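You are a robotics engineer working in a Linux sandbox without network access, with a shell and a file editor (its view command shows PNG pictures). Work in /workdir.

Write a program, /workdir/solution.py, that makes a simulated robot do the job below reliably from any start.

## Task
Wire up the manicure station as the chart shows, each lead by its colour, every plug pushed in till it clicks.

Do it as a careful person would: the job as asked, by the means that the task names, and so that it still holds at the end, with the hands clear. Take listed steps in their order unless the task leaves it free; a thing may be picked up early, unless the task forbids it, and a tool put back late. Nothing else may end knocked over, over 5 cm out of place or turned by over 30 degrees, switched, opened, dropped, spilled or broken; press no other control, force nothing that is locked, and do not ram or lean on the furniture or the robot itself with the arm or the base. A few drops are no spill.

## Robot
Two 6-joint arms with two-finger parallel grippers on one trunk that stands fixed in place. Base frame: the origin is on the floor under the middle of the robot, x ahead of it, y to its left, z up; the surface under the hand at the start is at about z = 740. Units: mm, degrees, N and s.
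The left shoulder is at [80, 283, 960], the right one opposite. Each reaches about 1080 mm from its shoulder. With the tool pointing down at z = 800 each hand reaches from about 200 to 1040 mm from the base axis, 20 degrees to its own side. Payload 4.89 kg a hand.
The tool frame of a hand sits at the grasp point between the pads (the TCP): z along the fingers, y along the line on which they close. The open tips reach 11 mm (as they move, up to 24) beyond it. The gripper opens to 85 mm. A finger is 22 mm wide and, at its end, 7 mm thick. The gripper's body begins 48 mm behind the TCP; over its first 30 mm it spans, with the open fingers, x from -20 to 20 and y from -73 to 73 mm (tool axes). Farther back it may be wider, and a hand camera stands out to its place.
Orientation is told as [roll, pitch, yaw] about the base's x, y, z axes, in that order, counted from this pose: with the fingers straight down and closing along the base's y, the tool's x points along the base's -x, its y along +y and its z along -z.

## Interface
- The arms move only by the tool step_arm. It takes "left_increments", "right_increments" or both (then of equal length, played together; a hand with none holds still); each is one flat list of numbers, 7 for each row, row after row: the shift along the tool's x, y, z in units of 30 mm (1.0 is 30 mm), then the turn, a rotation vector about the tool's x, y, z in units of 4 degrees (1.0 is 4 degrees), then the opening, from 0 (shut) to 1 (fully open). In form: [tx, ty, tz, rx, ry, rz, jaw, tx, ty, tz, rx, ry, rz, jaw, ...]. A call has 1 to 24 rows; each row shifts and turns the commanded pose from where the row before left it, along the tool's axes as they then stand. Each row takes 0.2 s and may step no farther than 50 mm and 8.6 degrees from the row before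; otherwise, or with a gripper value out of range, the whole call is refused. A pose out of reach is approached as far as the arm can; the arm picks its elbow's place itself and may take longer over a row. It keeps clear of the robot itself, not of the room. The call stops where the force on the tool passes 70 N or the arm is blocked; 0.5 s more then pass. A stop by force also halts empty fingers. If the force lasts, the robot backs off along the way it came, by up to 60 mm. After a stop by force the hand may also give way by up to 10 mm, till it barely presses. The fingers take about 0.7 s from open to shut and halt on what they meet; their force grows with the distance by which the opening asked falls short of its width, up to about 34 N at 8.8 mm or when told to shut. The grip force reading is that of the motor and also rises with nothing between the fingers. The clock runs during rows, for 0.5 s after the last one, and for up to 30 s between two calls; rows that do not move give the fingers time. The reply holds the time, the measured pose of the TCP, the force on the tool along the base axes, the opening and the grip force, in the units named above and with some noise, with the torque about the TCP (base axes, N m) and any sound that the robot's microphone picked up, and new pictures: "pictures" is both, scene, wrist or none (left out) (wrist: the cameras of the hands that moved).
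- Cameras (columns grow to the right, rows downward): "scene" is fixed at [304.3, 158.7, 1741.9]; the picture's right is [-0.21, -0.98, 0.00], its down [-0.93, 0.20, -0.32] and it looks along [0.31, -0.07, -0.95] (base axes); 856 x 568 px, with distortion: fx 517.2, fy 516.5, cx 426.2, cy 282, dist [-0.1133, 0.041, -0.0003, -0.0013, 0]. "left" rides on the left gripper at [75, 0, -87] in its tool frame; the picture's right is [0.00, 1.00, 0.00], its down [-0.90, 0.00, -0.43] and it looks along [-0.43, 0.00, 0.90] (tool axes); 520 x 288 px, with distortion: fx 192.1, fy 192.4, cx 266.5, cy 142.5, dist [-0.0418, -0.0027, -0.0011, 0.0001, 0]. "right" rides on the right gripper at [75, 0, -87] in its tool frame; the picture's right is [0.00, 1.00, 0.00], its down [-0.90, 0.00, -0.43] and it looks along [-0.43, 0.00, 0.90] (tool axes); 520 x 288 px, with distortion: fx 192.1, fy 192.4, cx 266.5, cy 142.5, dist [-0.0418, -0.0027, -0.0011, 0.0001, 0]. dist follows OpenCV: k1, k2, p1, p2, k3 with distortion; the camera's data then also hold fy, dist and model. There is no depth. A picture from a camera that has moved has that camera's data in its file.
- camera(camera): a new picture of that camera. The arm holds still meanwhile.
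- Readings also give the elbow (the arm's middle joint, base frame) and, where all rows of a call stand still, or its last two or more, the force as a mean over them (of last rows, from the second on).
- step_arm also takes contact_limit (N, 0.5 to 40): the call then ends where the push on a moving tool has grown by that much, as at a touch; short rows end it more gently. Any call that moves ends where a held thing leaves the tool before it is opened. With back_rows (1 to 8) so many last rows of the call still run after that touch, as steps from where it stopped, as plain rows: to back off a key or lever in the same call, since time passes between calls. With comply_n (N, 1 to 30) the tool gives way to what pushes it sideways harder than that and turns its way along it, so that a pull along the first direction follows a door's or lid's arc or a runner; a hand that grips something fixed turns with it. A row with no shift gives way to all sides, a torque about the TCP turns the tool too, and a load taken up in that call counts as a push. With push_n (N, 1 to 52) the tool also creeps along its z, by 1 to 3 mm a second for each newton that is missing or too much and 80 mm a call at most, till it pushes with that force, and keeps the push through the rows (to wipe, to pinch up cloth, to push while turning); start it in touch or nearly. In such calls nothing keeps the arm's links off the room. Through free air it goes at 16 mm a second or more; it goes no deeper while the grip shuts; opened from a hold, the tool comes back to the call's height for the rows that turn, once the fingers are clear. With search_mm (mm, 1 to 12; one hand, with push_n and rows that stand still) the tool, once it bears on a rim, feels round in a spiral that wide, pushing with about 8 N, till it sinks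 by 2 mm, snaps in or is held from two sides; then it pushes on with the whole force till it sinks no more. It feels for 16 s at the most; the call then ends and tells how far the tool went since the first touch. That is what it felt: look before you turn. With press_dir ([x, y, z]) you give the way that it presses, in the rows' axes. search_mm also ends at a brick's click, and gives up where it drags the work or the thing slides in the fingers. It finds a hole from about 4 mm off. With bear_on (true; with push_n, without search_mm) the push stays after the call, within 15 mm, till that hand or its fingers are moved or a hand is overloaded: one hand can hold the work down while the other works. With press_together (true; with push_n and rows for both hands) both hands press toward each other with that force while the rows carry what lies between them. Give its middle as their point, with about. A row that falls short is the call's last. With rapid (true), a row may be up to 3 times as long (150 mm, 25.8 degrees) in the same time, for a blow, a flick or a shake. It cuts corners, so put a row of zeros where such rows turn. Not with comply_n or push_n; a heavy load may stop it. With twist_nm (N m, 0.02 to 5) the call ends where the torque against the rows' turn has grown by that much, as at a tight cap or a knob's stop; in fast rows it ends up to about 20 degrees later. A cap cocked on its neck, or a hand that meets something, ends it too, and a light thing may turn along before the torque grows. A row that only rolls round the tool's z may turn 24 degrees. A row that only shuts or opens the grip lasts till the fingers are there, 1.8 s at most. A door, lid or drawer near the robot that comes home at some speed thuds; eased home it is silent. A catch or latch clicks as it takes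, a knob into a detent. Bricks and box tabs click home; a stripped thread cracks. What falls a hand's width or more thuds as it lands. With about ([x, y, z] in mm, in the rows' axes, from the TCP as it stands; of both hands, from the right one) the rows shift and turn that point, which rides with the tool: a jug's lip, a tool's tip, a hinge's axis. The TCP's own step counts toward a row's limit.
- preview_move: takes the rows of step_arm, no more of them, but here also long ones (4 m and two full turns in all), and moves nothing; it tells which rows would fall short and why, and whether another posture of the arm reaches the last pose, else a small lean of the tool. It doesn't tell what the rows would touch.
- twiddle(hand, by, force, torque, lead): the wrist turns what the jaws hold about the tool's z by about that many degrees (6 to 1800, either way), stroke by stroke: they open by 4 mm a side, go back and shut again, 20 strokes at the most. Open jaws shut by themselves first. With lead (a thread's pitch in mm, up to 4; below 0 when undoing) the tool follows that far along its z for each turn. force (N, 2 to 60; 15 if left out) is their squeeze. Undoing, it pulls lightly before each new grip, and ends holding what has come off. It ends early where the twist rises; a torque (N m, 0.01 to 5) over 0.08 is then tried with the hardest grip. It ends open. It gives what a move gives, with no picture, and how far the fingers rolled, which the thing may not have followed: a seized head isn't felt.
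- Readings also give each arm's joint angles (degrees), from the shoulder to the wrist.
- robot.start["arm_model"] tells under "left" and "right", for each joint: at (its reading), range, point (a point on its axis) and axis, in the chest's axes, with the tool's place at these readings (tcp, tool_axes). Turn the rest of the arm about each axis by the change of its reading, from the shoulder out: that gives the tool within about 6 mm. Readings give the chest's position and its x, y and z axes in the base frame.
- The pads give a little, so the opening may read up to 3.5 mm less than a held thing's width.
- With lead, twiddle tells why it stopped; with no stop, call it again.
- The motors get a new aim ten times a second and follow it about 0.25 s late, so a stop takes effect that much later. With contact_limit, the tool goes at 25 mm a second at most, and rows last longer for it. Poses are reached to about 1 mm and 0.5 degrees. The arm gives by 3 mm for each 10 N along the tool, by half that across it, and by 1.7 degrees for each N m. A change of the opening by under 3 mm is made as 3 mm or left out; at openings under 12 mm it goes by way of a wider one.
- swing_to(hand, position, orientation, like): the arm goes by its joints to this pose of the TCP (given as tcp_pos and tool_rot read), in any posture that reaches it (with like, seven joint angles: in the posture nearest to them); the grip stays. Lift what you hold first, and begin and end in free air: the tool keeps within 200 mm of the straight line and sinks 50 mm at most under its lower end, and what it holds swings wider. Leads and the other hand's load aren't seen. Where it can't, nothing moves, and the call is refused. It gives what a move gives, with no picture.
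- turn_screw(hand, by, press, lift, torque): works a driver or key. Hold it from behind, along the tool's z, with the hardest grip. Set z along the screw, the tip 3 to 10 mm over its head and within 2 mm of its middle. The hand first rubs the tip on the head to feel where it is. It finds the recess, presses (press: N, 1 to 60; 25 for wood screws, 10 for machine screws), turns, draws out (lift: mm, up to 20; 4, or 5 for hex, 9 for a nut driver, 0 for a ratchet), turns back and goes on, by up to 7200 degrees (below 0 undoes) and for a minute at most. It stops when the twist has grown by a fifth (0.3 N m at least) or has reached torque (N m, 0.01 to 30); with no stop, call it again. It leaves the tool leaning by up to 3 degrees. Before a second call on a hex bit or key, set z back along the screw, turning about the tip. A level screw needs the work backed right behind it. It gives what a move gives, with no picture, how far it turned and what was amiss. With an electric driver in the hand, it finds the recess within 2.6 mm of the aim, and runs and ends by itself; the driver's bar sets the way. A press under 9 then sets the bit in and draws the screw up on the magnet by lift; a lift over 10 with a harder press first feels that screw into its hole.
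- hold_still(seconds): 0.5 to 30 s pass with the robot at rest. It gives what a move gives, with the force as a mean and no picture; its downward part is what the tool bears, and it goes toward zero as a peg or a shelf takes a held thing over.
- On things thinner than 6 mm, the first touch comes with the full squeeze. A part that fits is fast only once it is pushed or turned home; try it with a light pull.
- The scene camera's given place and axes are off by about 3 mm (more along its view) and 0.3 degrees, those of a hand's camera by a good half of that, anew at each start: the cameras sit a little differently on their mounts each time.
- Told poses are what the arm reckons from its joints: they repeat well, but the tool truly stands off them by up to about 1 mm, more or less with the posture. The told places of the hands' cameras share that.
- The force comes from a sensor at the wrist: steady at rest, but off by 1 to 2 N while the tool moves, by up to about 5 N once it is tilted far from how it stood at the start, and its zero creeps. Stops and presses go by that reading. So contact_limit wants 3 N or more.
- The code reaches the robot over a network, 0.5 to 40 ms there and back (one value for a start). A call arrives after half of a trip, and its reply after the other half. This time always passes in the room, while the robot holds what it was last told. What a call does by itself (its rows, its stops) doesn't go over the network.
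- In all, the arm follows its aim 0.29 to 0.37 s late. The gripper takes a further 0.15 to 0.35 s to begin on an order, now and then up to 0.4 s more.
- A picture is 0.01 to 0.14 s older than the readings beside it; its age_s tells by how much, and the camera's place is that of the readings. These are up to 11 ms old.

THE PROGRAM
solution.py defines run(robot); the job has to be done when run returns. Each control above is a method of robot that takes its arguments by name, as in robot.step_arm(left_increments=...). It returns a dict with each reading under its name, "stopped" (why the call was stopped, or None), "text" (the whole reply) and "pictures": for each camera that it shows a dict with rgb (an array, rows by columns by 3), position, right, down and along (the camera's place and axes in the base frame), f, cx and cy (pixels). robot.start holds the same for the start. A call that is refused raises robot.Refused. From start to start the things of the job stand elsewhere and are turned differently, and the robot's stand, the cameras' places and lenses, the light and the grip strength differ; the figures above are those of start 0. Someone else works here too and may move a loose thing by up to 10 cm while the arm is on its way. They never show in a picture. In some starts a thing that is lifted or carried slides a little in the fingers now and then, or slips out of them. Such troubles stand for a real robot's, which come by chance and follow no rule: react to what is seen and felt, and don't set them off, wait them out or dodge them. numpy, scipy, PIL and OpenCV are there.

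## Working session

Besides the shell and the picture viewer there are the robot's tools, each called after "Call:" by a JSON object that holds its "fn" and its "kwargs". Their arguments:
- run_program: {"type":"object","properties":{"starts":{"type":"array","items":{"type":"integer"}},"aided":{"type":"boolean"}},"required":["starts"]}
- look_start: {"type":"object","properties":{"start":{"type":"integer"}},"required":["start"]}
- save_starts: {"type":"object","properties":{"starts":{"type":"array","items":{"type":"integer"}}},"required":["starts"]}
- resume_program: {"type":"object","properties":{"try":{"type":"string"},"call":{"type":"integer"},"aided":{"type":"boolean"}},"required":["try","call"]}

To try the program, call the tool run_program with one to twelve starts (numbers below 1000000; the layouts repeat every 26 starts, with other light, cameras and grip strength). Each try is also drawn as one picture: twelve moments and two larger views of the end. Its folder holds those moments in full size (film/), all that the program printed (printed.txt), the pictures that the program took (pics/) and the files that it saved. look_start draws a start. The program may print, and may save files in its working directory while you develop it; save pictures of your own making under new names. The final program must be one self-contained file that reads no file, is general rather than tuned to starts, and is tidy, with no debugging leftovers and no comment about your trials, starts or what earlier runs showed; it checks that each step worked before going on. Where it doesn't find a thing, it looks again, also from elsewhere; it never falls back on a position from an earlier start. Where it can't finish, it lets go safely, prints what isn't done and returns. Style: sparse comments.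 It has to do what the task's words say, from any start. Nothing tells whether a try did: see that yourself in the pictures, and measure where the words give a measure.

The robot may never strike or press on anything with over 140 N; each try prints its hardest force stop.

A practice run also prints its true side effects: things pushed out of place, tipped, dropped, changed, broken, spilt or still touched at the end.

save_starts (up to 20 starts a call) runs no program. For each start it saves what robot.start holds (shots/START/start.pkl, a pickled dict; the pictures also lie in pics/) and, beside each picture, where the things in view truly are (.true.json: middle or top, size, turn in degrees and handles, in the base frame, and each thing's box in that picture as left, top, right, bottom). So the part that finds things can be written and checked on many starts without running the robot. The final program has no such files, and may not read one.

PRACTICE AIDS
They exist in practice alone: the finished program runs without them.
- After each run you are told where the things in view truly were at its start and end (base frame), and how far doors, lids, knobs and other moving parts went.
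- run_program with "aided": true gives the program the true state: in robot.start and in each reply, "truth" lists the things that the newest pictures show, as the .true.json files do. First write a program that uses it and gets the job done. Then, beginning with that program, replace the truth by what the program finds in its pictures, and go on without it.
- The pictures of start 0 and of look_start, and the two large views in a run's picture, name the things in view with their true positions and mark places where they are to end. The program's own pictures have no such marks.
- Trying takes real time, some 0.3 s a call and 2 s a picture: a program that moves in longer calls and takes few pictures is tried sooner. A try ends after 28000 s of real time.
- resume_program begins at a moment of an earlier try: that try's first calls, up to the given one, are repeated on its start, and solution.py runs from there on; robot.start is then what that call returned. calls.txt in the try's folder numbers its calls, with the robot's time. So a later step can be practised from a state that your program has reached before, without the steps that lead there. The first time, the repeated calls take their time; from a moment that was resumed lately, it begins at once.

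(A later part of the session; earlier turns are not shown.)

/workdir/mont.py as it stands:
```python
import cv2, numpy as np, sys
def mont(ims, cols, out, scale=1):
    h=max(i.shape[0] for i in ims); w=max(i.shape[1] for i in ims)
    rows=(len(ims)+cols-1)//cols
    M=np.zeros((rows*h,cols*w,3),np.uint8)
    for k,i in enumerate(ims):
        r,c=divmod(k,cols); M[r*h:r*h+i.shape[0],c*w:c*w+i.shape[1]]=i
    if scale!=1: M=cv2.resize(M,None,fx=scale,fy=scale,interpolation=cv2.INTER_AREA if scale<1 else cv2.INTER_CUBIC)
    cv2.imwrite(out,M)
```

Call:
{"fn": "run_program", "kwargs": {"starts": [193,194,196,197,198,199,200,201,202,203,204,209]}}

```text
start 193: the program ran to its end; ended at 674 s after 446 calls; force stops 0; side effects: none; picture: runs/048_start193/film.png
truly, at the start (base frame, mm): purple lead middle [519.0, -5.0, 742.0]; purple plug middle [629.0, 37.0, 746.0], turned -88.0 degrees; purple plug middle [631.0, -43.0, 746.0], turned -89.0 degrees; yellow lead middle [584.0, 203.0, 743.0]; yellow plug middle [691.0, 254.0, 746.0], turned -84.0 degrees; yellow plug middle [699.0, 174.0, 746.0], turned -84.0 degrees; green lead middle [613.0, -209.0, 743.0]; green plug middle [724.0, -169.0, 746.0], turned -90.0 degrees; green plug middle [724.0, -249.0, 746.0], turned -90.0 degrees; red lead middle [584.0, 20.0, 744.0]; red plug middle [671.0, 101.0, 746.0], turned -68.0 degrees; red plug middle [702.0, 27.0, 746.0], turned -67.0 degrees; blue lead middle [601.0, -396.0, 743.0]; blue plug middle [691.0, -305.0, 746.0], turned -63.0 degrees; blue plug middle [728.0, -376.0, 746.0], turned -63.0 degrees; foot pedal middle [833.0, -423.0, 768.0], turned -90.0 degrees
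truly, at the end (base frame, mm): purple lead middle [687.0, 151.0, 754.0]; purple plug middle [786.0, 267.0, 770.0], turned -89.0 degrees; purple plug middle [787.0, 42.0, 770.0], turned -91.0 degrees; yellow lead middle [678.0, 69.0, 753.0]; yellow plug middle [785.0, 145.0, 770.0], turned -90.0 degrees; yellow plug middle [786.0, 2.0, 770.0], turned -90.0 degrees; green lead middle [677.0, -105.0, 753.0]; green plug middle [786.0, -38.0, 770.0], turned -89.0 degrees; green plug middle [787.0, -169.0, 770.0], turned -90.0 degrees; red lead middle [681.0, -173.0, 754.0]; red plug middle [786.0, -78.0, 770.0], turned -90.0 degrees; red plug middle [786.0, -259.0, 769.0], turned -90.0 degrees; blue lead middle [677.0, -371.0, 754.0]; blue plug middle [797.0, -315.0, 770.0], turned -90.0 degrees; blue plug middle [797.0, -424.0, 770.0], turned -90.0 degrees; mini curing lamp middle [854.0, 315.0, 778.0], turned -88.0 degrees

start 194: the program ran to its end; ended at 705 s after 449 calls; force stops 0; side effects: none; picture: runs/048_start194/film.png
truly, at the start (base frame, mm): purple lead middle [570.0, 177.0, 745.0]; purple plug middle [683.0, 218.0, 747.0], turned -89.0 degrees; purple plug middle [679.0, 141.0, 747.0], turned -89.0 degrees; yellow lead middle [590.0, 254.0, 744.0]; yellow plug middle [661.0, 347.0, 746.0], turned -57.0 degrees; yellow plug middle [706.0, 281.0, 746.0], turned -56.0 degrees; green lead middle [569.0, -82.0, 743.0]; green plug middle [675.0, -29.0, 746.0], turned -83.0 degrees; green plug middle [684.0, -109.0, 746.0], turned -83.0 degrees; red lead middle [575.0, 113.0, 743.0]; red plug middle [691.0, 93.0, 746.0], turned -118.0 degrees; red plug middle [653.0, 24.0, 746.0], turned -119.0 degrees; blue lead middle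 [591.0, -296.0, 743.0]; blue plug middle [689.0, -214.0, 746.0], turned -68.0 degrees; blue plug middle [719.0, -288.0, 746.0], turned -68.0 degrees; mini curing lamp middle [844.0, 393.0, 778.0], turned -91.0 degrees
truly, at the end (base frame, mm): purple lead middle [682.0, 245.0, 755.0]; purple plug middle [785.0, 348.0, 770.0], turned -90.0 degrees; purple plug middle [787.0, 151.0, 770.0], turned -90.0 degrees; yellow lead middle [678.0, 179.0, 757.0]; yellow plug middle [786.0, 111.0, 770.0], turned 89.0 degrees; yellow plug middle [786.0, 245.0, 770.0], turned 90.0 degrees; green lead middle [680.0, -11.0, 753.0]; green plug middle [787.0, 71.0, 770.0], turned -89.0 degrees; green plug middle [786.0, -91.0, 770.0], turned -90.0 degrees; red lead middle [685.0, -79.0, 755.0]; red plug middle [786.0, 31.0, 770.0], turned -89.0 degrees; red plug middle [787.0, -181.0, 770.0], turned -90.0 degrees; blue lead middle [675.0, -286.0, 754.0]; blue plug middle [796.0, -237.0, 770.0], turned -90.0 degrees; blue plug middle [796.0, -331.0, 770.0], turned -90.0 degrees; desk ring light middle [856.0, 245.0, 861.0], turned -90.0 degrees
Setback: something lies under the fingers
Setback: the fingers missed the lead

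start 196: the program ran to its end; ended at 655 s after 412 calls; force stops 0; side effects: none; picture: runs/048_start196/film.png
truly, at the start (base frame, mm): purple lead middle [685.0, 145.0, 743.0]; purple plug middle [799.0, 185.0, 746.0], turned -91.0 degrees; purple plug middle [792.0, 103.0, 746.0], turned -86.0 degrees; yellow lead middle [610.0, 369.0, 743.0]; yellow plug middle [707.0, 435.0, 746.0], turned -76.0 degrees; yellow plug middle [727.0, 358.0, 746.0], turned -76.0 degrees; green lead middle [650.0, -5.0, 744.0]; green plug middle [766.0, -26.0, 746.0], turned -119.0 degrees; green plug middle [726.0, -95.0, 746.0], turned -120.0 degrees; red lead middle [651.0, 58.0, 745.0]; red plug middle [732.0, 136.0, 747.0], turned -71.0 degrees; red plug middle [775.0, 67.0, 747.0], turned -66.0 degrees; blue lead middle [607.0, -111.0, 743.0]; blue plug middle [728.0, -155.0, 746.0], turned -128.0 degrees; blue plug middle [678.0, -217.0, 746.0], turned -128.0 degrees; drill unit middle [891.0, -138.0, 770.0], turned -89.0 degrees
truly, at the end (base frame, mm): purple lead middle [732.0, 291.0, 754.0]; purple plug middle [836.0, 393.0, 770.0], turned -89.0 degrees; purple plug middle [836.0, 199.0, 770.0], turned -90.0 degrees; yellow lead middle [728.0, 220.0, 753.0]; yellow plug middle [836.0, 294.0, 770.0], turned -90.0 degrees; yellow plug middle [837.0, 159.0, 770.0], turned -90.0 degrees; green lead middle [729.0, 47.0, 753.0]; green plug middle [837.0, 118.0, 770.0], turned -89.0 degrees; green plug middle [837.0, -21.0, 770.0], turned -90.0 degrees; red lead middle [732.0, -20.0, 755.0]; red plug middle [836.0, 79.0, 770.0], turned -90.0 degrees; red plug middle [836.0, -110.0, 770.0], turned -91.0 degrees; blue lead middle [727.0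, -225.0, 754.0]; blue plug middle [847.0, -166.0, 770.0], turned -90.0 degrees; blue plug middle [847.0, -281.0, 770.0], turned -90.0 degrees; desk ring light middle [906.0, 295.0, 861.0], turned -90.0 degrees

start 197: the program ran to its end; ended at 590 s after 392 calls; force stops 0; side effects: none; picture: runs/048_start197/film.png
truly, at the start (base frame, mm): purple lead middle [721.0, 184.0, 743.0]; purple plug middle [840.0, 185.0, 746.0], turned -109.0 degrees; purple plug middle [813.0, 109.0, 746.0], turned -109.0 degrees; yellow lead middle [688.0, 243.0, 744.0]; yellow plug middle [781.0, 316.0, 746.0], turned -71.0 degrees; yellow plug middle [807.0, 241.0, 747.0], turned -71.0 degrees; green lead middle [738.0, -106.0, 743.0]; green plug middle [853.0, -81.0, 746.0], turned -97.0 degrees; green plug middle [843.0, -160.0, 746.0], turned -97.0 degrees; red lead middle [674.0, 79.0, 743.0]; red plug middle [789.0, 50.0, 746.0], turned -124.0 degrees; red plug middle [744.0, -16.0, 746.0], turned -124.0 degrees; blue lead middle [685.0, -392.0, 743.0]; blue plug middle [777.0, -303.0, 746.0], turned -65.0 degrees; blue plug middle [812.0, -376.0, 746.0], turned -65.0 degrees; foot pedal middle [941.0, -365.0, 768.0], turned -84.0 degrees
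truly, at the end (base frame, mm): purple lead middle [782.0, 189.0, 754.0]; purple plug middle [887.0, 288.0, 770.0], turned -90.0 degrees; purple plug middle [885.0, 99.0, 770.0], turned -90.0 degrees; yellow lead middle [778.0, 122.0, 753.0]; yellow plug middle [886.0, 195.0, 770.0], turned -90.0 degrees; yellow plug middle [886.0, 59.0, 770.0], turned -90.0 degrees; green lead middle [776.0, -45.0, 753.0]; green plug middle [885.0, 19.0, 770.0], turned -89.0 degrees; green plug middle [885.0, -106.0, 770.0], turned -90.0 degrees; red lead middle [783.0, -125.0, 755.0]; red plug middle [886.0, -21.0, 770.0], turned -90.0 degrees; red plug middle [886.0, -220.0, 770.0], turned -90.0 degrees; blue lead middle [777.0, -317.0, 754.0]; blue plug middle [897.0, -277.0, 770.0], turned -90.0 degrees; blue plug middle [897.0, -361.0, 770.0], turned -90.0 degrees

start 198: the program ran to its end; ended at 572 s after 394 calls; force stops 0; side effects: none; picture: runs/048_start198/film.png
truly, at the start (base frame, mm): purple lead middle [679.0, 148.0, 744.0]; purple plug middle [795.0, 170.0, 746.0], turned -99.0 degrees; purple plug middle [783.0, 91.0, 746.0], turned -99.0 degrees; yellow lead middle [626.0, 239.0, 743.0]; yellow plug middle [743.0, 251.0, 746.0], turned -102.0 degrees; yellow plug middle [723.0, 166.0, 746.0], turned -106.0 degrees; green lead middle [644.0, -260.0, 743.0]; green plug middle [725.0, -174.0, 746.0], turned -64.0 degrees; green plug middle [760.0, -245.0, 746.0], turned -63.0 degrees; red lead middle [662.0, 30.0, 743.0]; red plug middle [778.0, 52.0, 746.0], turned -99.0 degrees; red plug middle [765.0, -27.0, 746.0], turned -99.0 degrees; blue lead middle [601.0, -353.0, 744.0]; blue plug middle [728.0, -332.0, 747.0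], turned -99.0 degrees; blue plug middle [715.0, -411.0, 746.0], turned -99.0 degrees; drill unit middle [888.0, -308.0, 770.0], turned -92.0 degrees
truly, at the end (base frame, mm): purple lead middle [732.0, 140.0, 754.0]; purple plug middle [837.0, 238.0, 770.0], turned -91.0 degrees; purple plug middle [837.0, 49.0, 770.0], turned -91.0 degrees; yellow lead middle [728.0, 73.0, 754.0]; yellow plug middle [837.0, 145.0, 770.0], turned -90.0 degrees; yellow plug middle [836.0, 9.0, 770.0], turned -90.0 degrees; green lead middle [728.0, -95.0, 753.0]; green plug middle [837.0, -31.0, 770.0], turned -90.0 degrees; green plug middle [836.0, -156.0, 770.0], turned -90.0 degrees; red lead middle [734.0, -180.0, 755.0]; red plug middle [836.0, -72.0, 770.0], turned -89.0 degrees; red plug middle [835.0, -281.0, 770.0], turned -92.0 degrees; blue lead middle [727.0, -391.0, 754.0]; blue plug middle [847.0, -338.0, 770.0], turned -90.0 degrees; blue plug middle [847.0, -441.0, 770.0], turned -90.0 degrees; mini curing lamp middle [906.0, 285.0, 778.0], turned -90.0 degrees

start 199: the program ran to its end; ended at 619 s after 386 calls; force stops 0; side effects: none; picture: runs/048_start199/film.png
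truly, at the start (base frame, mm): purple lead middle [611.0, 270.0, 743.0]; purple plug middle [727.0, 295.0, 746.0], turned -98.0 degrees; purple plug middle [716.0, 215.0, 746.0], turned -98.0 degrees; yellow lead middle [660.0, 419.0, 743.0]; yellow plug middle [769.0, 466.0, 746.0], turned -86.0 degrees; yellow plug middle [774.0, 386.0, 746.0], turned -86.0 degrees; green lead middle [647.0, -54.0, 743.0]; green plug middle [753.0, -1.0, 746.0], turned -83.0 degrees; green plug middle [762.0, -80.0, 746.0], turned -83.0 degrees; red lead middle [667.0, 167.0, 743.0]; red plug middle [783.0, 205.0, 746.0], turned -96.0 degrees; red plug middle [774.0, 126.0, 746.0], turned -96.0 degrees; blue lead middle [609.0, -238.0, 743.0]; blue plug middle [722.0, -179.0, 746.0], turned -80.0 degrees; blue plug middle [736.0, -258.0, 746.0], turned -80.0 degrees; mini curing lamp middle [885.0, 444.0, 778.0], turned -85.0 degrees
truly, at the end (base frame, mm): purple lead middle [735.0, 298.0, 755.0]; purple plug middle [835.0, 408.0, 770.0], turned -90.0 degrees; purple plug middle [836.0, 196.0, 770.0], turned -90.0 degrees; yellow lead middle [728.0, 220.0, 753.0]; yellow plug middle [835.0, 295.0, 770.0], turned -90.0 degrees; yellow plug middle [837.0, 156.0, 770.0], turned -90.0 degrees; green lead middle [727.0, 44.0, 753.0]; green plug middle [835.0, 116.0, 769.0], turned -89.0 degrees; green plug middle [835.0, -24.0, 770.0], turned -90.0 degrees; red lead middle [733.0, -29.0, 755.0]; red plug middle [836.0, 76.0, 770.0], turned -90.0 degrees; red plug middle [837.0, -117.0, 770.0], turned -90.0 degrees; blue lead middle [726.0, -224.0, 754.0]; blue plug middle [846.0, -173.0, 770.0], turned -90.0 degrees; blue plug middle [846.0, -272.0, 770.0], turned -90.0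 degrees; desk ring light middle [906.0, 295.0, 861.0], turned -90.0 degrees

start 200: the program ran to its end; ended at 711 s after 449 calls; force stops 0; side effects: none; picture: runs/048_start200/film.png
truly, at the start (base frame, mm): purple lead middle [686.0, 199.0, 743.0]; purple plug middle [804.0, 195.0, 746.0], turned -112.0 degrees; purple plug middle [775.0, 121.0, 746.0], turned -112.0 degrees; yellow lead middle [641.0, 376.0, 743.0]; yellow plug middle [758.0, 369.0, 746.0], turned -113.0 degrees; yellow plug middle [727.0, 295.0, 746.0], turned -113.0 degrees; green lead middle [597.0, -179.0, 743.0]; green plug middle [694.0, -115.0, 746.0], turned -77.0 degrees; green plug middle [716.0, -192.0, 746.0], turned -77.0 degrees; red lead middle [623.0, -40.0, 743.0]; red plug middle [713.0, 37.0, 746.0], turned -70.0 degrees; red plug middle [741.0, -38.0, 746.0], turned -70.0 degrees; blue lead middle [582.0, -230.0, 745.0]; blue plug middle [705.0, -265.0, 747.0], turned -123.0 degrees; blue plug middle [660.0, -330.0, 746.0], turned -122.0 degrees; drill unit middle [893.0, -251.0, 770.0], turned -96.0 degrees
truly, at the end (base frame, mm): purple lead middle [732.0, 192.0, 754.0]; purple plug middle [835.0, 296.0, 770.0], turned -89.0 degrees; purple plug middle [836.0, 99.0, 770.0], turned -90.0 degrees; yellow lead middle [728.0, 122.0, 760.0]; yellow plug middle [836.0, 195.0, 770.0], turned -90.0 degrees; yellow plug middle [836.0, 59.0, 770.0], turned -25.0 degrees; green lead middle [728.0, -45.0, 753.0]; green plug middle [837.0, 19.0, 770.0], turned -90.0 degrees; green plug middle [837.0, -107.0, 770.0], turned -90.0 degrees; red lead middle [734.0, -128.0, 754.0]; red plug middle [836.0, -21.0, 770.0], turned -89.0 degrees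; red plug middle [835.0, -229.0, 770.0], turned -91.0 degrees; blue lead middle [726.0, -325.0, 755.0]; blue plug middle [847.0, -285.0, 770.0], turned -90.0 degrees; blue plug middle [846.0, -372.0, 770.0], turned -90.0 degrees; mini curing lamp middle [903.0, 345.0, 778.0], turned -88.0 degrees

start 201: the program ran to its end; ended at 743 s after 455 calls; force stops 0; side effects: none; picture: runs/048_start201/film.png
truly, at the start (base frame, mm): purple lead middle [732.0, 101.0, 743.0]; purple plug middle [850.0, 96.0, 746.0], turned -112.0 degrees; purple plug middle [820.0, 22.0, 746.0], turned -112.0 degrees; yellow lead middle [596.0, 171.0, 741.0]; yellow plug middle [709.0, 204.0, 746.0], turned -93.0 degrees; yellow plug middle [705.0, 124.0, 747.0], turned -93.0 degrees; green lead middle [719.0, -112.0, 743.0]; green plug middle [838.0, -105.0, 746.0], turned -108.0 degrees; green plug middle [812.0, -182.0, 746.0], turned -102.0 degrees; red lead middle [695.0, -82.0, 744.0]; red plug middle [810.0, -62.0, 746.0], turned -97.0 degrees; red plug middle [800.0, -138.0, 746.0], turned -102.0 degrees; blue lead middle [679.0, -305.0, 743.0]; blue plug middle [796.0, -252.0, 746.0], turned -84.0 degrees; blue plug middle [804.0, -332.0, 746.0], turned -84.0 degrees; desk ring light middle [955.0, 95.0, 861.0], turned -90.0 degrees
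truly, at the end (base frame, mm): purple lead middle [782.0, 90.0, 759.0]; purple plug middle [886.0, 0.0, 770.0], turned 89.0 degrees; purple plug middle [886.0, 188.0, 770.0], turned 90.0 degrees; yellow lead middle [778.0, 22.0, 756.0]; yellow plug middle [886.0, -40.0, 770.0], turned 90.0 degrees; yellow plug middle [887.0, 95.0, 770.0], turned 90.0 degrees; green lead middle [777.0, -147.0, 754.0]; green plug middle [886.0, -80.0, 770.0], turned -90.0 degrees; green plug middle [886.0, -211.0, 770.0], turned -90.0 degrees; red lead middle [782.0, -220.0, 754.0]; red plug middle [886.0, -120.0, 770.0], turned -90.0 degrees; red plug middle [886.0, -310.0, 770.0], turned -90.0 degrees; blue lead middle [776.0, -418.0, 754.0]; blue plug middle [897.0, -366.0, 770.0], turned -90.0 degrees; blue plug middle [896.0, -475.0, 770.0], turned -90.0 degrees

start 202: the program ran to its end; ended at 565 s after 369 calls; force stops 0; side effects: none; picture: runs/048_start202/film.png
truly, at the start (base frame, mm): purple lead middle [596.0, 220.0, 743.0]; purple plug middle [682.0, 300.0, 746.0], turned -67.0 degrees; purple plug middle [714.0, 226.0, 746.0], turned -67.0 degrees; yellow lead middle [613.0, 373.0, 743.0]; yellow plug middle [715.0, 432.0, 746.0], turned -80.0 degrees; yellow plug middle [730.0, 354.0, 746.0], turned -80.0 degrees; green lead middle [537.0, -6.0, 743.0]; green plug middle [655.0, 2.0, 746.0], turned -106.0 degrees; green plug middle [633.0, -75.0, 746.0], turned -106.0 degrees; red lead middle [605.0, 70.0, 743.0]; red plug middle [705.0, 98.0, 746.0], turned -79.0 degrees; red plug middle [721.0, 20.0, 746.0], turned -79.0 degrees; blue lead middle [576.0, -239.0, 743.0]; blue plug middle [685.0, -172.0, 746.0], turned -77.0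 degrees; blue plug middle [704.0, -250.0, 746.0], turned -77.0 degrees; desk ring light middle [855.0, 295.0, 861.0], turned -90.0 degrees
truly, at the end (base frame, mm): purple lead middle [682.0, 290.0, 754.0]; purple plug middle [786.0, 388.0, 770.0], turned -91.0 degrees; purple plug middle [787.0, 200.0, 770.0], turned -90.0 degrees; yellow lead middle [678.0, 223.0, 753.0]; yellow plug middle [787.0, 295.0, 770.0], turned -90.0 degrees; yellow plug middle [786.0, 160.0, 770.0], turned -90.0 degrees; green lead middle [678.0, 51.0, 753.0]; green plug middle [787.0, 120.0, 770.0], turned -90.0 degrees; green plug middle [787.0, -20.0, 770.0], turned -90.0 degrees; red lead middle [682.0, -6.0, 756.0]; red plug middle [787.0, 80.0, 770.0], turned -90.0 degrees; red plug middle [786.0, -106.0, 770.0], turned -90.0 degrees; blue lead middle [676.0, -219.0, 754.0]; blue plug middle [795.0, -162.0, 770.0], turned -90.0 degrees; blue plug middle [797.0, -271.0, 770.0], turned -90.0 degrees; desk ring light middle [856.0, 295.0, 861.0], turned -90.0 degrees

start 203: the program ran to its end; ended at 627 s after 401 calls; force stops 0; side effects: none; picture: runs/048_start203/film.png
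truly, at the start (base frame, mm): purple lead middle [670.0, 72.0, 743.0]; purple plug middle [786.0, 95.0, 746.0], turned -99.0 degrees; purple plug middle [774.0, 15.0, 746.0], turned -99.0 degrees; yellow lead middle [632.0, 117.0, 744.0]; yellow plug middle [749.0, 134.0, 746.0], turned -101.0 degrees; yellow plug middle [734.0, 56.0, 746.0], turned -101.0 degrees; green lead middle [646.0, -282.0, 743.0]; green plug middle [750.0, -227.0, 746.0], turned -82.0 degrees; green plug middle [761.0, -307.0, 746.0], turned -82.0 degrees; red lead middle [644.0, -87.0, 743.0]; red plug middle [762.0, -99.0, 746.0], turned -116.0 degrees; red plug middle [727.0, -171.0, 746.0], turned -116.0 degrees; blue lead middle [573.0, -395.0, 742.0]; blue plug middle [697.0, -363.0, 746.0], turned -94.0 degrees; blue plug middle [692.0, -443.0, 746.0], turned -94.0 degrees; mini curing lamp middle [905.0, 235.0, 778.0], turned -90.0 degrees
truly, at the end (base frame, mm): purple lead middle [733.0, 85.0, 755.0]; purple plug middle [837.0, 188.0, 770.0], turned -90.0 degrees; purple plug middle [836.0, -11.0, 770.0], turned -90.0 degrees; yellow lead middle [729.0, 17.0, 753.0]; yellow plug middle [836.0, 95.0, 770.0], turned -90.0 degrees; yellow plug middle [837.0, -51.0, 770.0], turned -90.0 degrees; green lead middle [728.0, -157.0, 753.0]; green plug middle [836.0, -91.0, 770.0], turned -90.0 degrees; green plug middle [836.0, -221.0, 770.0], turned -90.0 degrees; red lead middle [733.0, -234.0, 754.0]; red plug middle [837.0, -131.0, 770.0], turned -90.0 degrees; red plug middle [835.0, -329.0, 770.0], turned -91.0 degrees; blue lead middle [726.0, -432.0, 754.0]; blue plug middle [846.0, -386.0, 770.0], turned -90.0 degrees; blue plug middle [846.0, -472.0, 770.0], turned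 -90.0 degrees; mini curing lamp middle [906.0, 235.0, 778.0], turned -90.0 degrees

start 204: the program ran to its end; ended at 777 s after 510 calls; force stops 0; side effects: none; picture: runs/048_start204/film.png
truly, at the start (base frame, mm): purple lead middle [681.0, 128.0, 743.0]; purple plug middle [760.0, 212.0, 746.0], turned -63.0 degrees; purple plug middle [800.0, 145.0, 747.0], turned -65.0 degrees; yellow lead middle [691.0, 338.0, 743.0]; yellow plug middle [779.0, 417.0, 746.0], turned -68.0 degrees; yellow plug middle [809.0, 342.0, 746.0], turned -68.0 degrees; green lead middle [686.0, -151.0, 744.0]; green plug middle [778.0, -77.0, 746.0], turned -71.0 degrees; green plug middle [805.0, -153.0, 746.0], turned -71.0 degrees; red lead middle [718.0, 97.0, 744.0]; red plug middle [846.0, 93.0, 746.0], turned -103.0 degrees; red plug middle [797.0, 18.0, 746.0], turned -113.0 degrees; blue lead middle [684.0, -215.0, 743.0]; blue plug middle [810.0, -200.0, 747.0], turned -103.0 degrees; blue plug middle [796.0, -279.0, 746.0], turned -101.0 degrees; mini curing lamp middle [936.0, 387.0, 778.0], turned -90.0 degrees
truly, at the end (base frame, mm): purple lead middle [783.0, 243.0, 754.0]; purple plug middle [887.0, 344.0, 770.0], turned -90.0 degrees; purple plug middle [887.0, 149.0, 770.0], turned -90.0 degrees; yellow lead middle [777.0, 173.0, 753.0]; yellow plug middle [886.0, 245.0, 770.0], turned -90.0 degrees; yellow plug middle [886.0, 110.0, 770.0], turned -90.0 degrees; green lead middle [777.0, 10.0, 753.0]; green plug middle [886.0, 69.0, 770.0], turned -90.0 degrees; green plug middle [887.0, -51.0, 770.0], turned -90.0 degrees; red lead middle [781.0, -64.0, 756.0]; red plug middle [887.0, 29.0, 770.0], turned -90.0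 degrees; red plug middle [886.0, -155.0, 770.0], turned -91.0 degrees; blue lead middle [777.0, -264.0, 754.0]; blue plug middle [896.0, -212.0, 770.0], turned -90.0 degrees; blue plug middle [897.0, -321.0, 770.0], turned -90.0 degrees
Setback: the fingers missed the lead

start 209: the program ran to its end; ended at 714 s after 442 calls; force stops 0; side effects: none; picture: runs/048_start209/film.png
truly, at the start (base frame, mm): purple lead middle [575.0, 114.0, 742.0]; purple plug middle [689.0, 145.0, 746.0], turned -95.0 degrees; purple plug middle [682.0, 65.0, 746.0], turned -95.0 degrees; yellow lead middle [620.0, 403.0, 743.0]; yellow plug middle [735.0, 378.0, 746.0], turned -122.0 degrees; yellow plug middle [693.0, 310.0, 746.0], turned -122.0 degrees; green lead middle [598.0, -84.0, 743.0]; green plug middle [711.0, -49.0, 746.0], turned -92.0 degrees; green plug middle [708.0, -129.0, 746.0], turned -92.0 degrees; red lead middle [666.0, 116.0, 747.0]; red plug middle [754.0, 190.0, 746.0], turned -67.0 degrees; red plug middle [785.0, 117.0, 746.0], turned -67.0 degrees; blue lead middle [649.0, -296.0, 743.0]; blue plug middle [763.0, -238.0, 746.0], turned -81.0 degrees; blue plug middle [775.0, -317.0, 746.0], turned -81.0 degrees; drill unit middle [884.0, -185.0, 770.0], turned -87.0 degrees
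truly, at the end (base frame, mm): purple lead middle [810.0, 255.0, 755.0]; purple plug middle [971.0, 307.0, 770.0], turned -89.0 degrees; purple plug middle [836.0, 150.0, 770.0], turned -91.0 degrees; yellow lead middle [728.0, 173.0, 753.0]; yellow plug middle [836.0, 245.0, 770.0], turned -90.0 degrees; yellow plug middle [836.0, 110.0, 770.0], turned -90.0 degrees; green lead middle [727.0, 6.0, 753.0]; green plug middle [837.0, 70.0, 770.0], turned -90.0 degrees; green plug middle [836.0, -57.0, 770.0], turned -90.0 degrees; red lead middle [730.0, -66.0, 757.0]; red plug middle [835.0, 30.0, 770.0], turned -90.0 degrees; red plug middle [835.0, -153.0, 770.0], turned -91.0 degrees; blue lead middle [727.0, -262.0, 755.0]; blue plug middle [847.0, -210.0, 770.0], turned -90.0 degrees; blue plug middle [847.0, -318.0, 770.0], turned -90.0 degrees; desk ring light middle [906.0, 245.0, 861.0], turned -90.0 degrees
```

```bash
cd /workdir && cmp solution.py final_v5.py && echo same; for d in runs/048_*; do echo "== $d"; cat $d/printed.txt | cut -c1-200 | head -12; done; ls runs/048_start200 runs/048_start200/film; cat res.py | head -60
```

```text
same
== runs/048_start193
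== runs/048_start194
Setback: something lies under the fingers
Setback: the fingers missed the lead
== runs/048_start196
== runs/048_start197
== runs/048_start198
== runs/048_start199
== runs/048_start200
== runs/048_start201
== runs/048_start202
== runs/048_start203
== runs/048_start204
Setback: the fingers missed the lead
== runs/048_start209
runs/048_start200:
calls.txt
film
film.png
pics
printed.txt
solution.py

runs/048_start200/film:
00_0s.png
01_40s.png
02_63s.png
03_97s.png
04_125s.png
05_178s.png
06_225s.png
07_319s.png
08_396s.png
09_543s.png
10_635s.png
11_711s.png
# verdict per run from the logged truth: last seen pose of each device against its first, plug gaps
from dev import *
import sys
NAME={'curing lamp':'mini curing lamp','ring light':'desk ring light'}
for d in sorted(glob.glob('runs/'+sys.argv[1]),key=lambda d:int(d.split('start')[1])):
    first={};last={};gaps={}
    for f in sorted(glob.glob(d+'/t*.pkl')):
        T=pickle.load(open(f,'rb'))
        for t in T:
            if 'plug' not in t['name'] and 'lead' not in t['name']: first.setdefault(t['name'],t); last[t['name']]=t
    L=open(d+'/log.txt').read()
    mv={k.split()[-1]:(round(np.linalg.norm(np.subtract(last[k]['centre'],first[k]['centre']))),round(wrap(last[k]['yaw']-first[k]['yaw']))) for k in first}
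    yaw={k.split()[-1]:wrap(last[k]['yaw']+90) for k in first if abs(wrap(last[k]['yaw']+90))>2}
    c=Counter(re.findall(r'\] (SETBACK|draw|relay|rescue|heard snap|heard thud|heard pop)',L))
    print(d[5:],'DONE' if 'Not done' not in open(d+'/printed.txt').read() else 'FAIL',dict(c),'maxmove',max(mv.items(),key=lambda kv:kv[1][0]),yaw)
```

View /workdir/runs/048_start200/film.png

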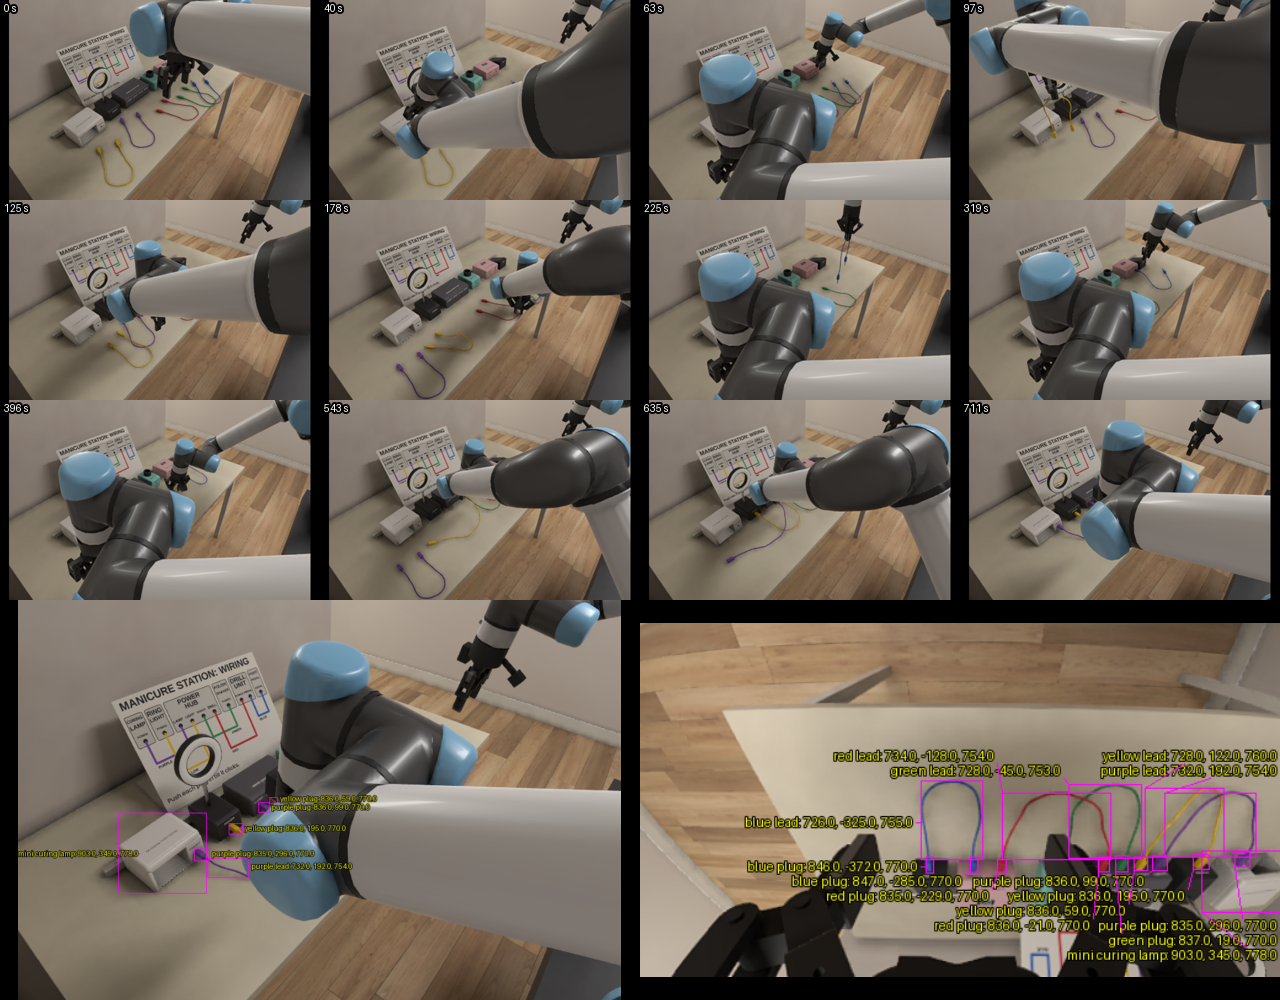

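```bash
cd /workdir && ls runs/048_start200/pics | grep png | tail -14; tail -30 runs/048_start200/calls.txt | cut -c1-150; cat ushow.py
```

```text
439_left.png
440_left.png
449_left.png
461_left.png
463_left.png
464_left.png
475_left.png
487_left.png
489_left.png
491_right.png
493_right.png
495_right.png
498_right.png
499_right.png
420 664.6 s step_arm
421 666.1 s step_arm
422 667.4 s step_arm
423 669.8 s step_arm
424 671.9 s step_arm
425 674.0 s step_arm
426 675.0 s step_arm
427 675.9 s step_arm
428 677.2 s step_arm
429 678.6 s step_arm
430 679.9 s step_arm
431 681.0 s step_arm
432 681.9 s step_arm
433 683.6 s step_arm
434 684.7 s step_arm
435 686.0 s step_arm
436 687.8 s step_arm
437 689.0 s step_arm
438 690.5 s step_arm
439 691.8 s step_arm
440 696.2 s step_arm
441 698.4 s step_arm
442 700.4 s step_arm
443 701.7 s step_arm
444 703.4 s step_arm
445 704.6 s step_arm
446 706.2 s step_arm
447 707.5 s step_arm
448 708.6 s step_arm
449 710.8 s step_arm
import sys,glob,cv2
from mont import mont
d=sys.argv[1]; ims=[]
for n in sys.argv[3:]:
    f=glob.glob(f'/workdir/runs/{d}*/pics/{n}*.png')[0]
    i=cv2.imread(f)[::-1,::-1].copy(); cv2.putText(i,n,(3,i.shape[0]-6),0,.5,(255,255,255)); ims.append(i)
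mont(ims,3,'/workdir/v/'+sys.argv[2]+'.png',1)
```

```bash
cd /workdir && python3 - <<'E'
import cv2,glob,numpy as np
fs=['463_left','487_left','489_left','498_right']
ims=[]
for n in fs:
    i=cv2.imread(f'runs/048_start200/pics/{n}.png')[::-1,::-1].copy()
    i=cv2.resize(i,None,fx=1.6,fy=1.6,interpolation=cv2.INTER_CUBIC)
    cv2.putText(i,n,(3,i.shape[0]-6),0,.6,(255,255,255)); ims.append(i)
cv2.imwrite('v/s200_end.png',np.vstack([np.hstack(ims[:2]),np.hstack(ims[2:])]))
E
grep -n "def push" -A62 solution.py | head -150
```

```text
1324:    def push(self, arm, end, home, most):
1325-        """Push a plug in, rocking it if it wedges; tells if it clicked, and how far short of home it came."""
1326-        axes = frame(self.socket(end).yaw)
1327-        axis = axes[0]
1328-        arm.move(rest=2)
1329-        zero, arm.heard = arm.force, ""
1330-
1331-        def bear_on(step, limit):
1332-            for _ in range(24):
1333-                stopped = arm.move(arm.aim + step, step=2.5)
1334-                load = arm.force - zero
1335-                push, short = -load @ axis, (home - arm.tcp) @ axis
1336-                if "snap" in arm.heard or stopped or push > (limit if short < ENTERED else 6) or short < -7:
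1337-                    break
1338-                step = axis * np.clip((home - arm.aim) @ axis, 2.5, 9 if push < 10 else 4) + 0.15 * (load + push * axis)
1339-            return short
1340-
1341-        def ease_to(push):
1342-            arm.move(arm.aim - axis * max((zero - arm.force) @ axis - push, 0) / STIFFNESS)
1343-
1344-        short = bear_on(axis * 9, min(most, 28))
1345-        for aside, up in ROCKING:
1346-            if "snap" in arm.heard or not is_within(end, short):
1347-                break
1348-            ease_to(14)
1349-            arm.move(home + [(arm.aim - home) @ axis, aside, up] @ axes, step=2)
1350-            short = bear_on(axis * 3, most)
1351-        ease_to(2)
1352-        return "snap" in arm.heard, short
1353-
1354-    def plug_in(self, arm, end, plug, grip):
1355-        socket, pin = self.socket(end), PINS[end.colour]
1356-        axis = heading(socket.yaw)
1357-        with self.handling(arm):
1358-            raised = self.take(arm, grip)
1359-            self.carry(arm, end, plug)
1360-            before = tcp_for(socket.at([-BODY_HALF - pin - 22, 0, raised]), socket.yaw)
1361-            view = arm.look(before, step=5, contact_limit=8)
1362-            meant = Pose(arm.tcp - tcp_for(UP * raised, socket.yaw), socket.yaw)
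1363-            pitch, match = fit_held_plug(view, end.colour, meant)
1364-            if not arm.holds(*BODY_WIDTHS) or match < 0.6:
1365-                raise Setback(f"the {end.colour} plug has slid in the fingers")
1366-            pitch *= not LEVEL[pin][0] < pitch < LEVEL[pin][1]
1367-            home, tool = seating(socket, pin, pitch, TILT if end.device == "ring light" else 0)
1368-            for lift in raised + np.array([1, -2, 4, -5]):
1369-                arm.settle(home + UP * lift - axis * (pin + 5), tool)
1370-                if not arm.holds(*BODY_WIDTHS):
1371-                    break
1372-                clicked, short = self.push(arm, end, home + UP * lift, 38)
1373-                if clicked or is_within(end, short):
1374-                    (self.done if clicked else self.stuck).add(end)
1375-                    return
1376-                arm.move(home + UP * lift - axis * (pin + 5), step=4)
1377-                if short < 0:
1378-                    break
1379-            arm.move(arm.aim - axis * 25)
1380-            raise Setback(f"the {end.colour} plug missed the {end.device}'s socket")
1381-
1382-    def lay_down(self, arm):
1383-        if arm.jaw == 0 and arm.holds(0.5, 19):
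1384-            arm.move(np.array([*arm.aim[:2], TABLE + SHUT_REACH + 3]), step=5, contact_limit=6)
1385-
1386-    @contextmanager
```

View /workdir/v/s200_end.png

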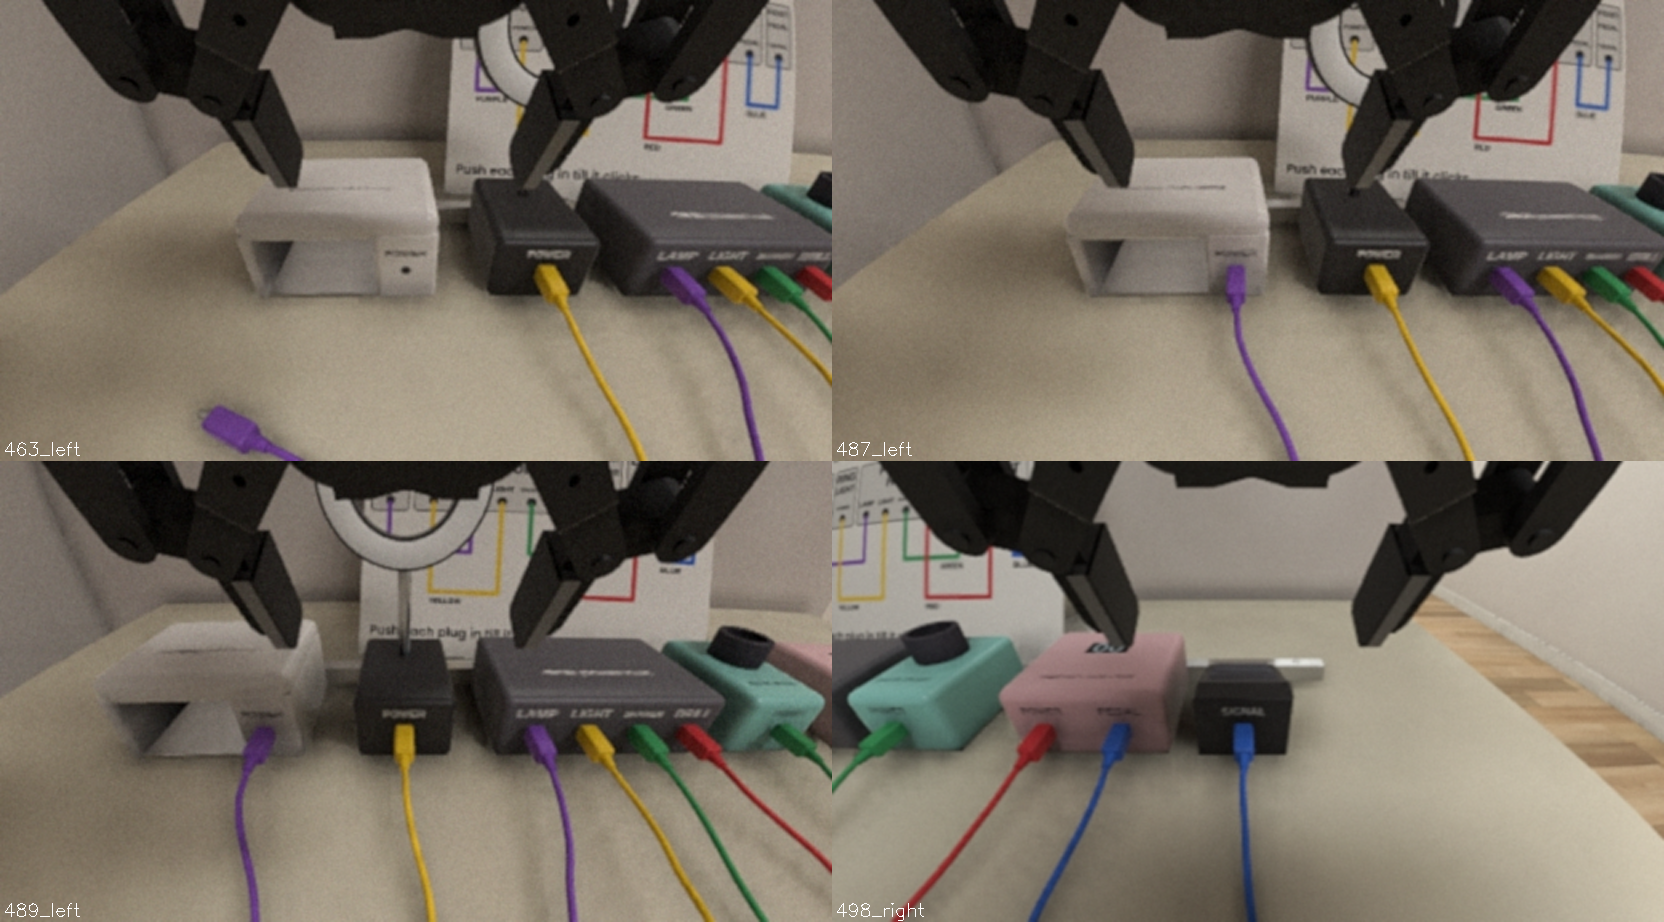

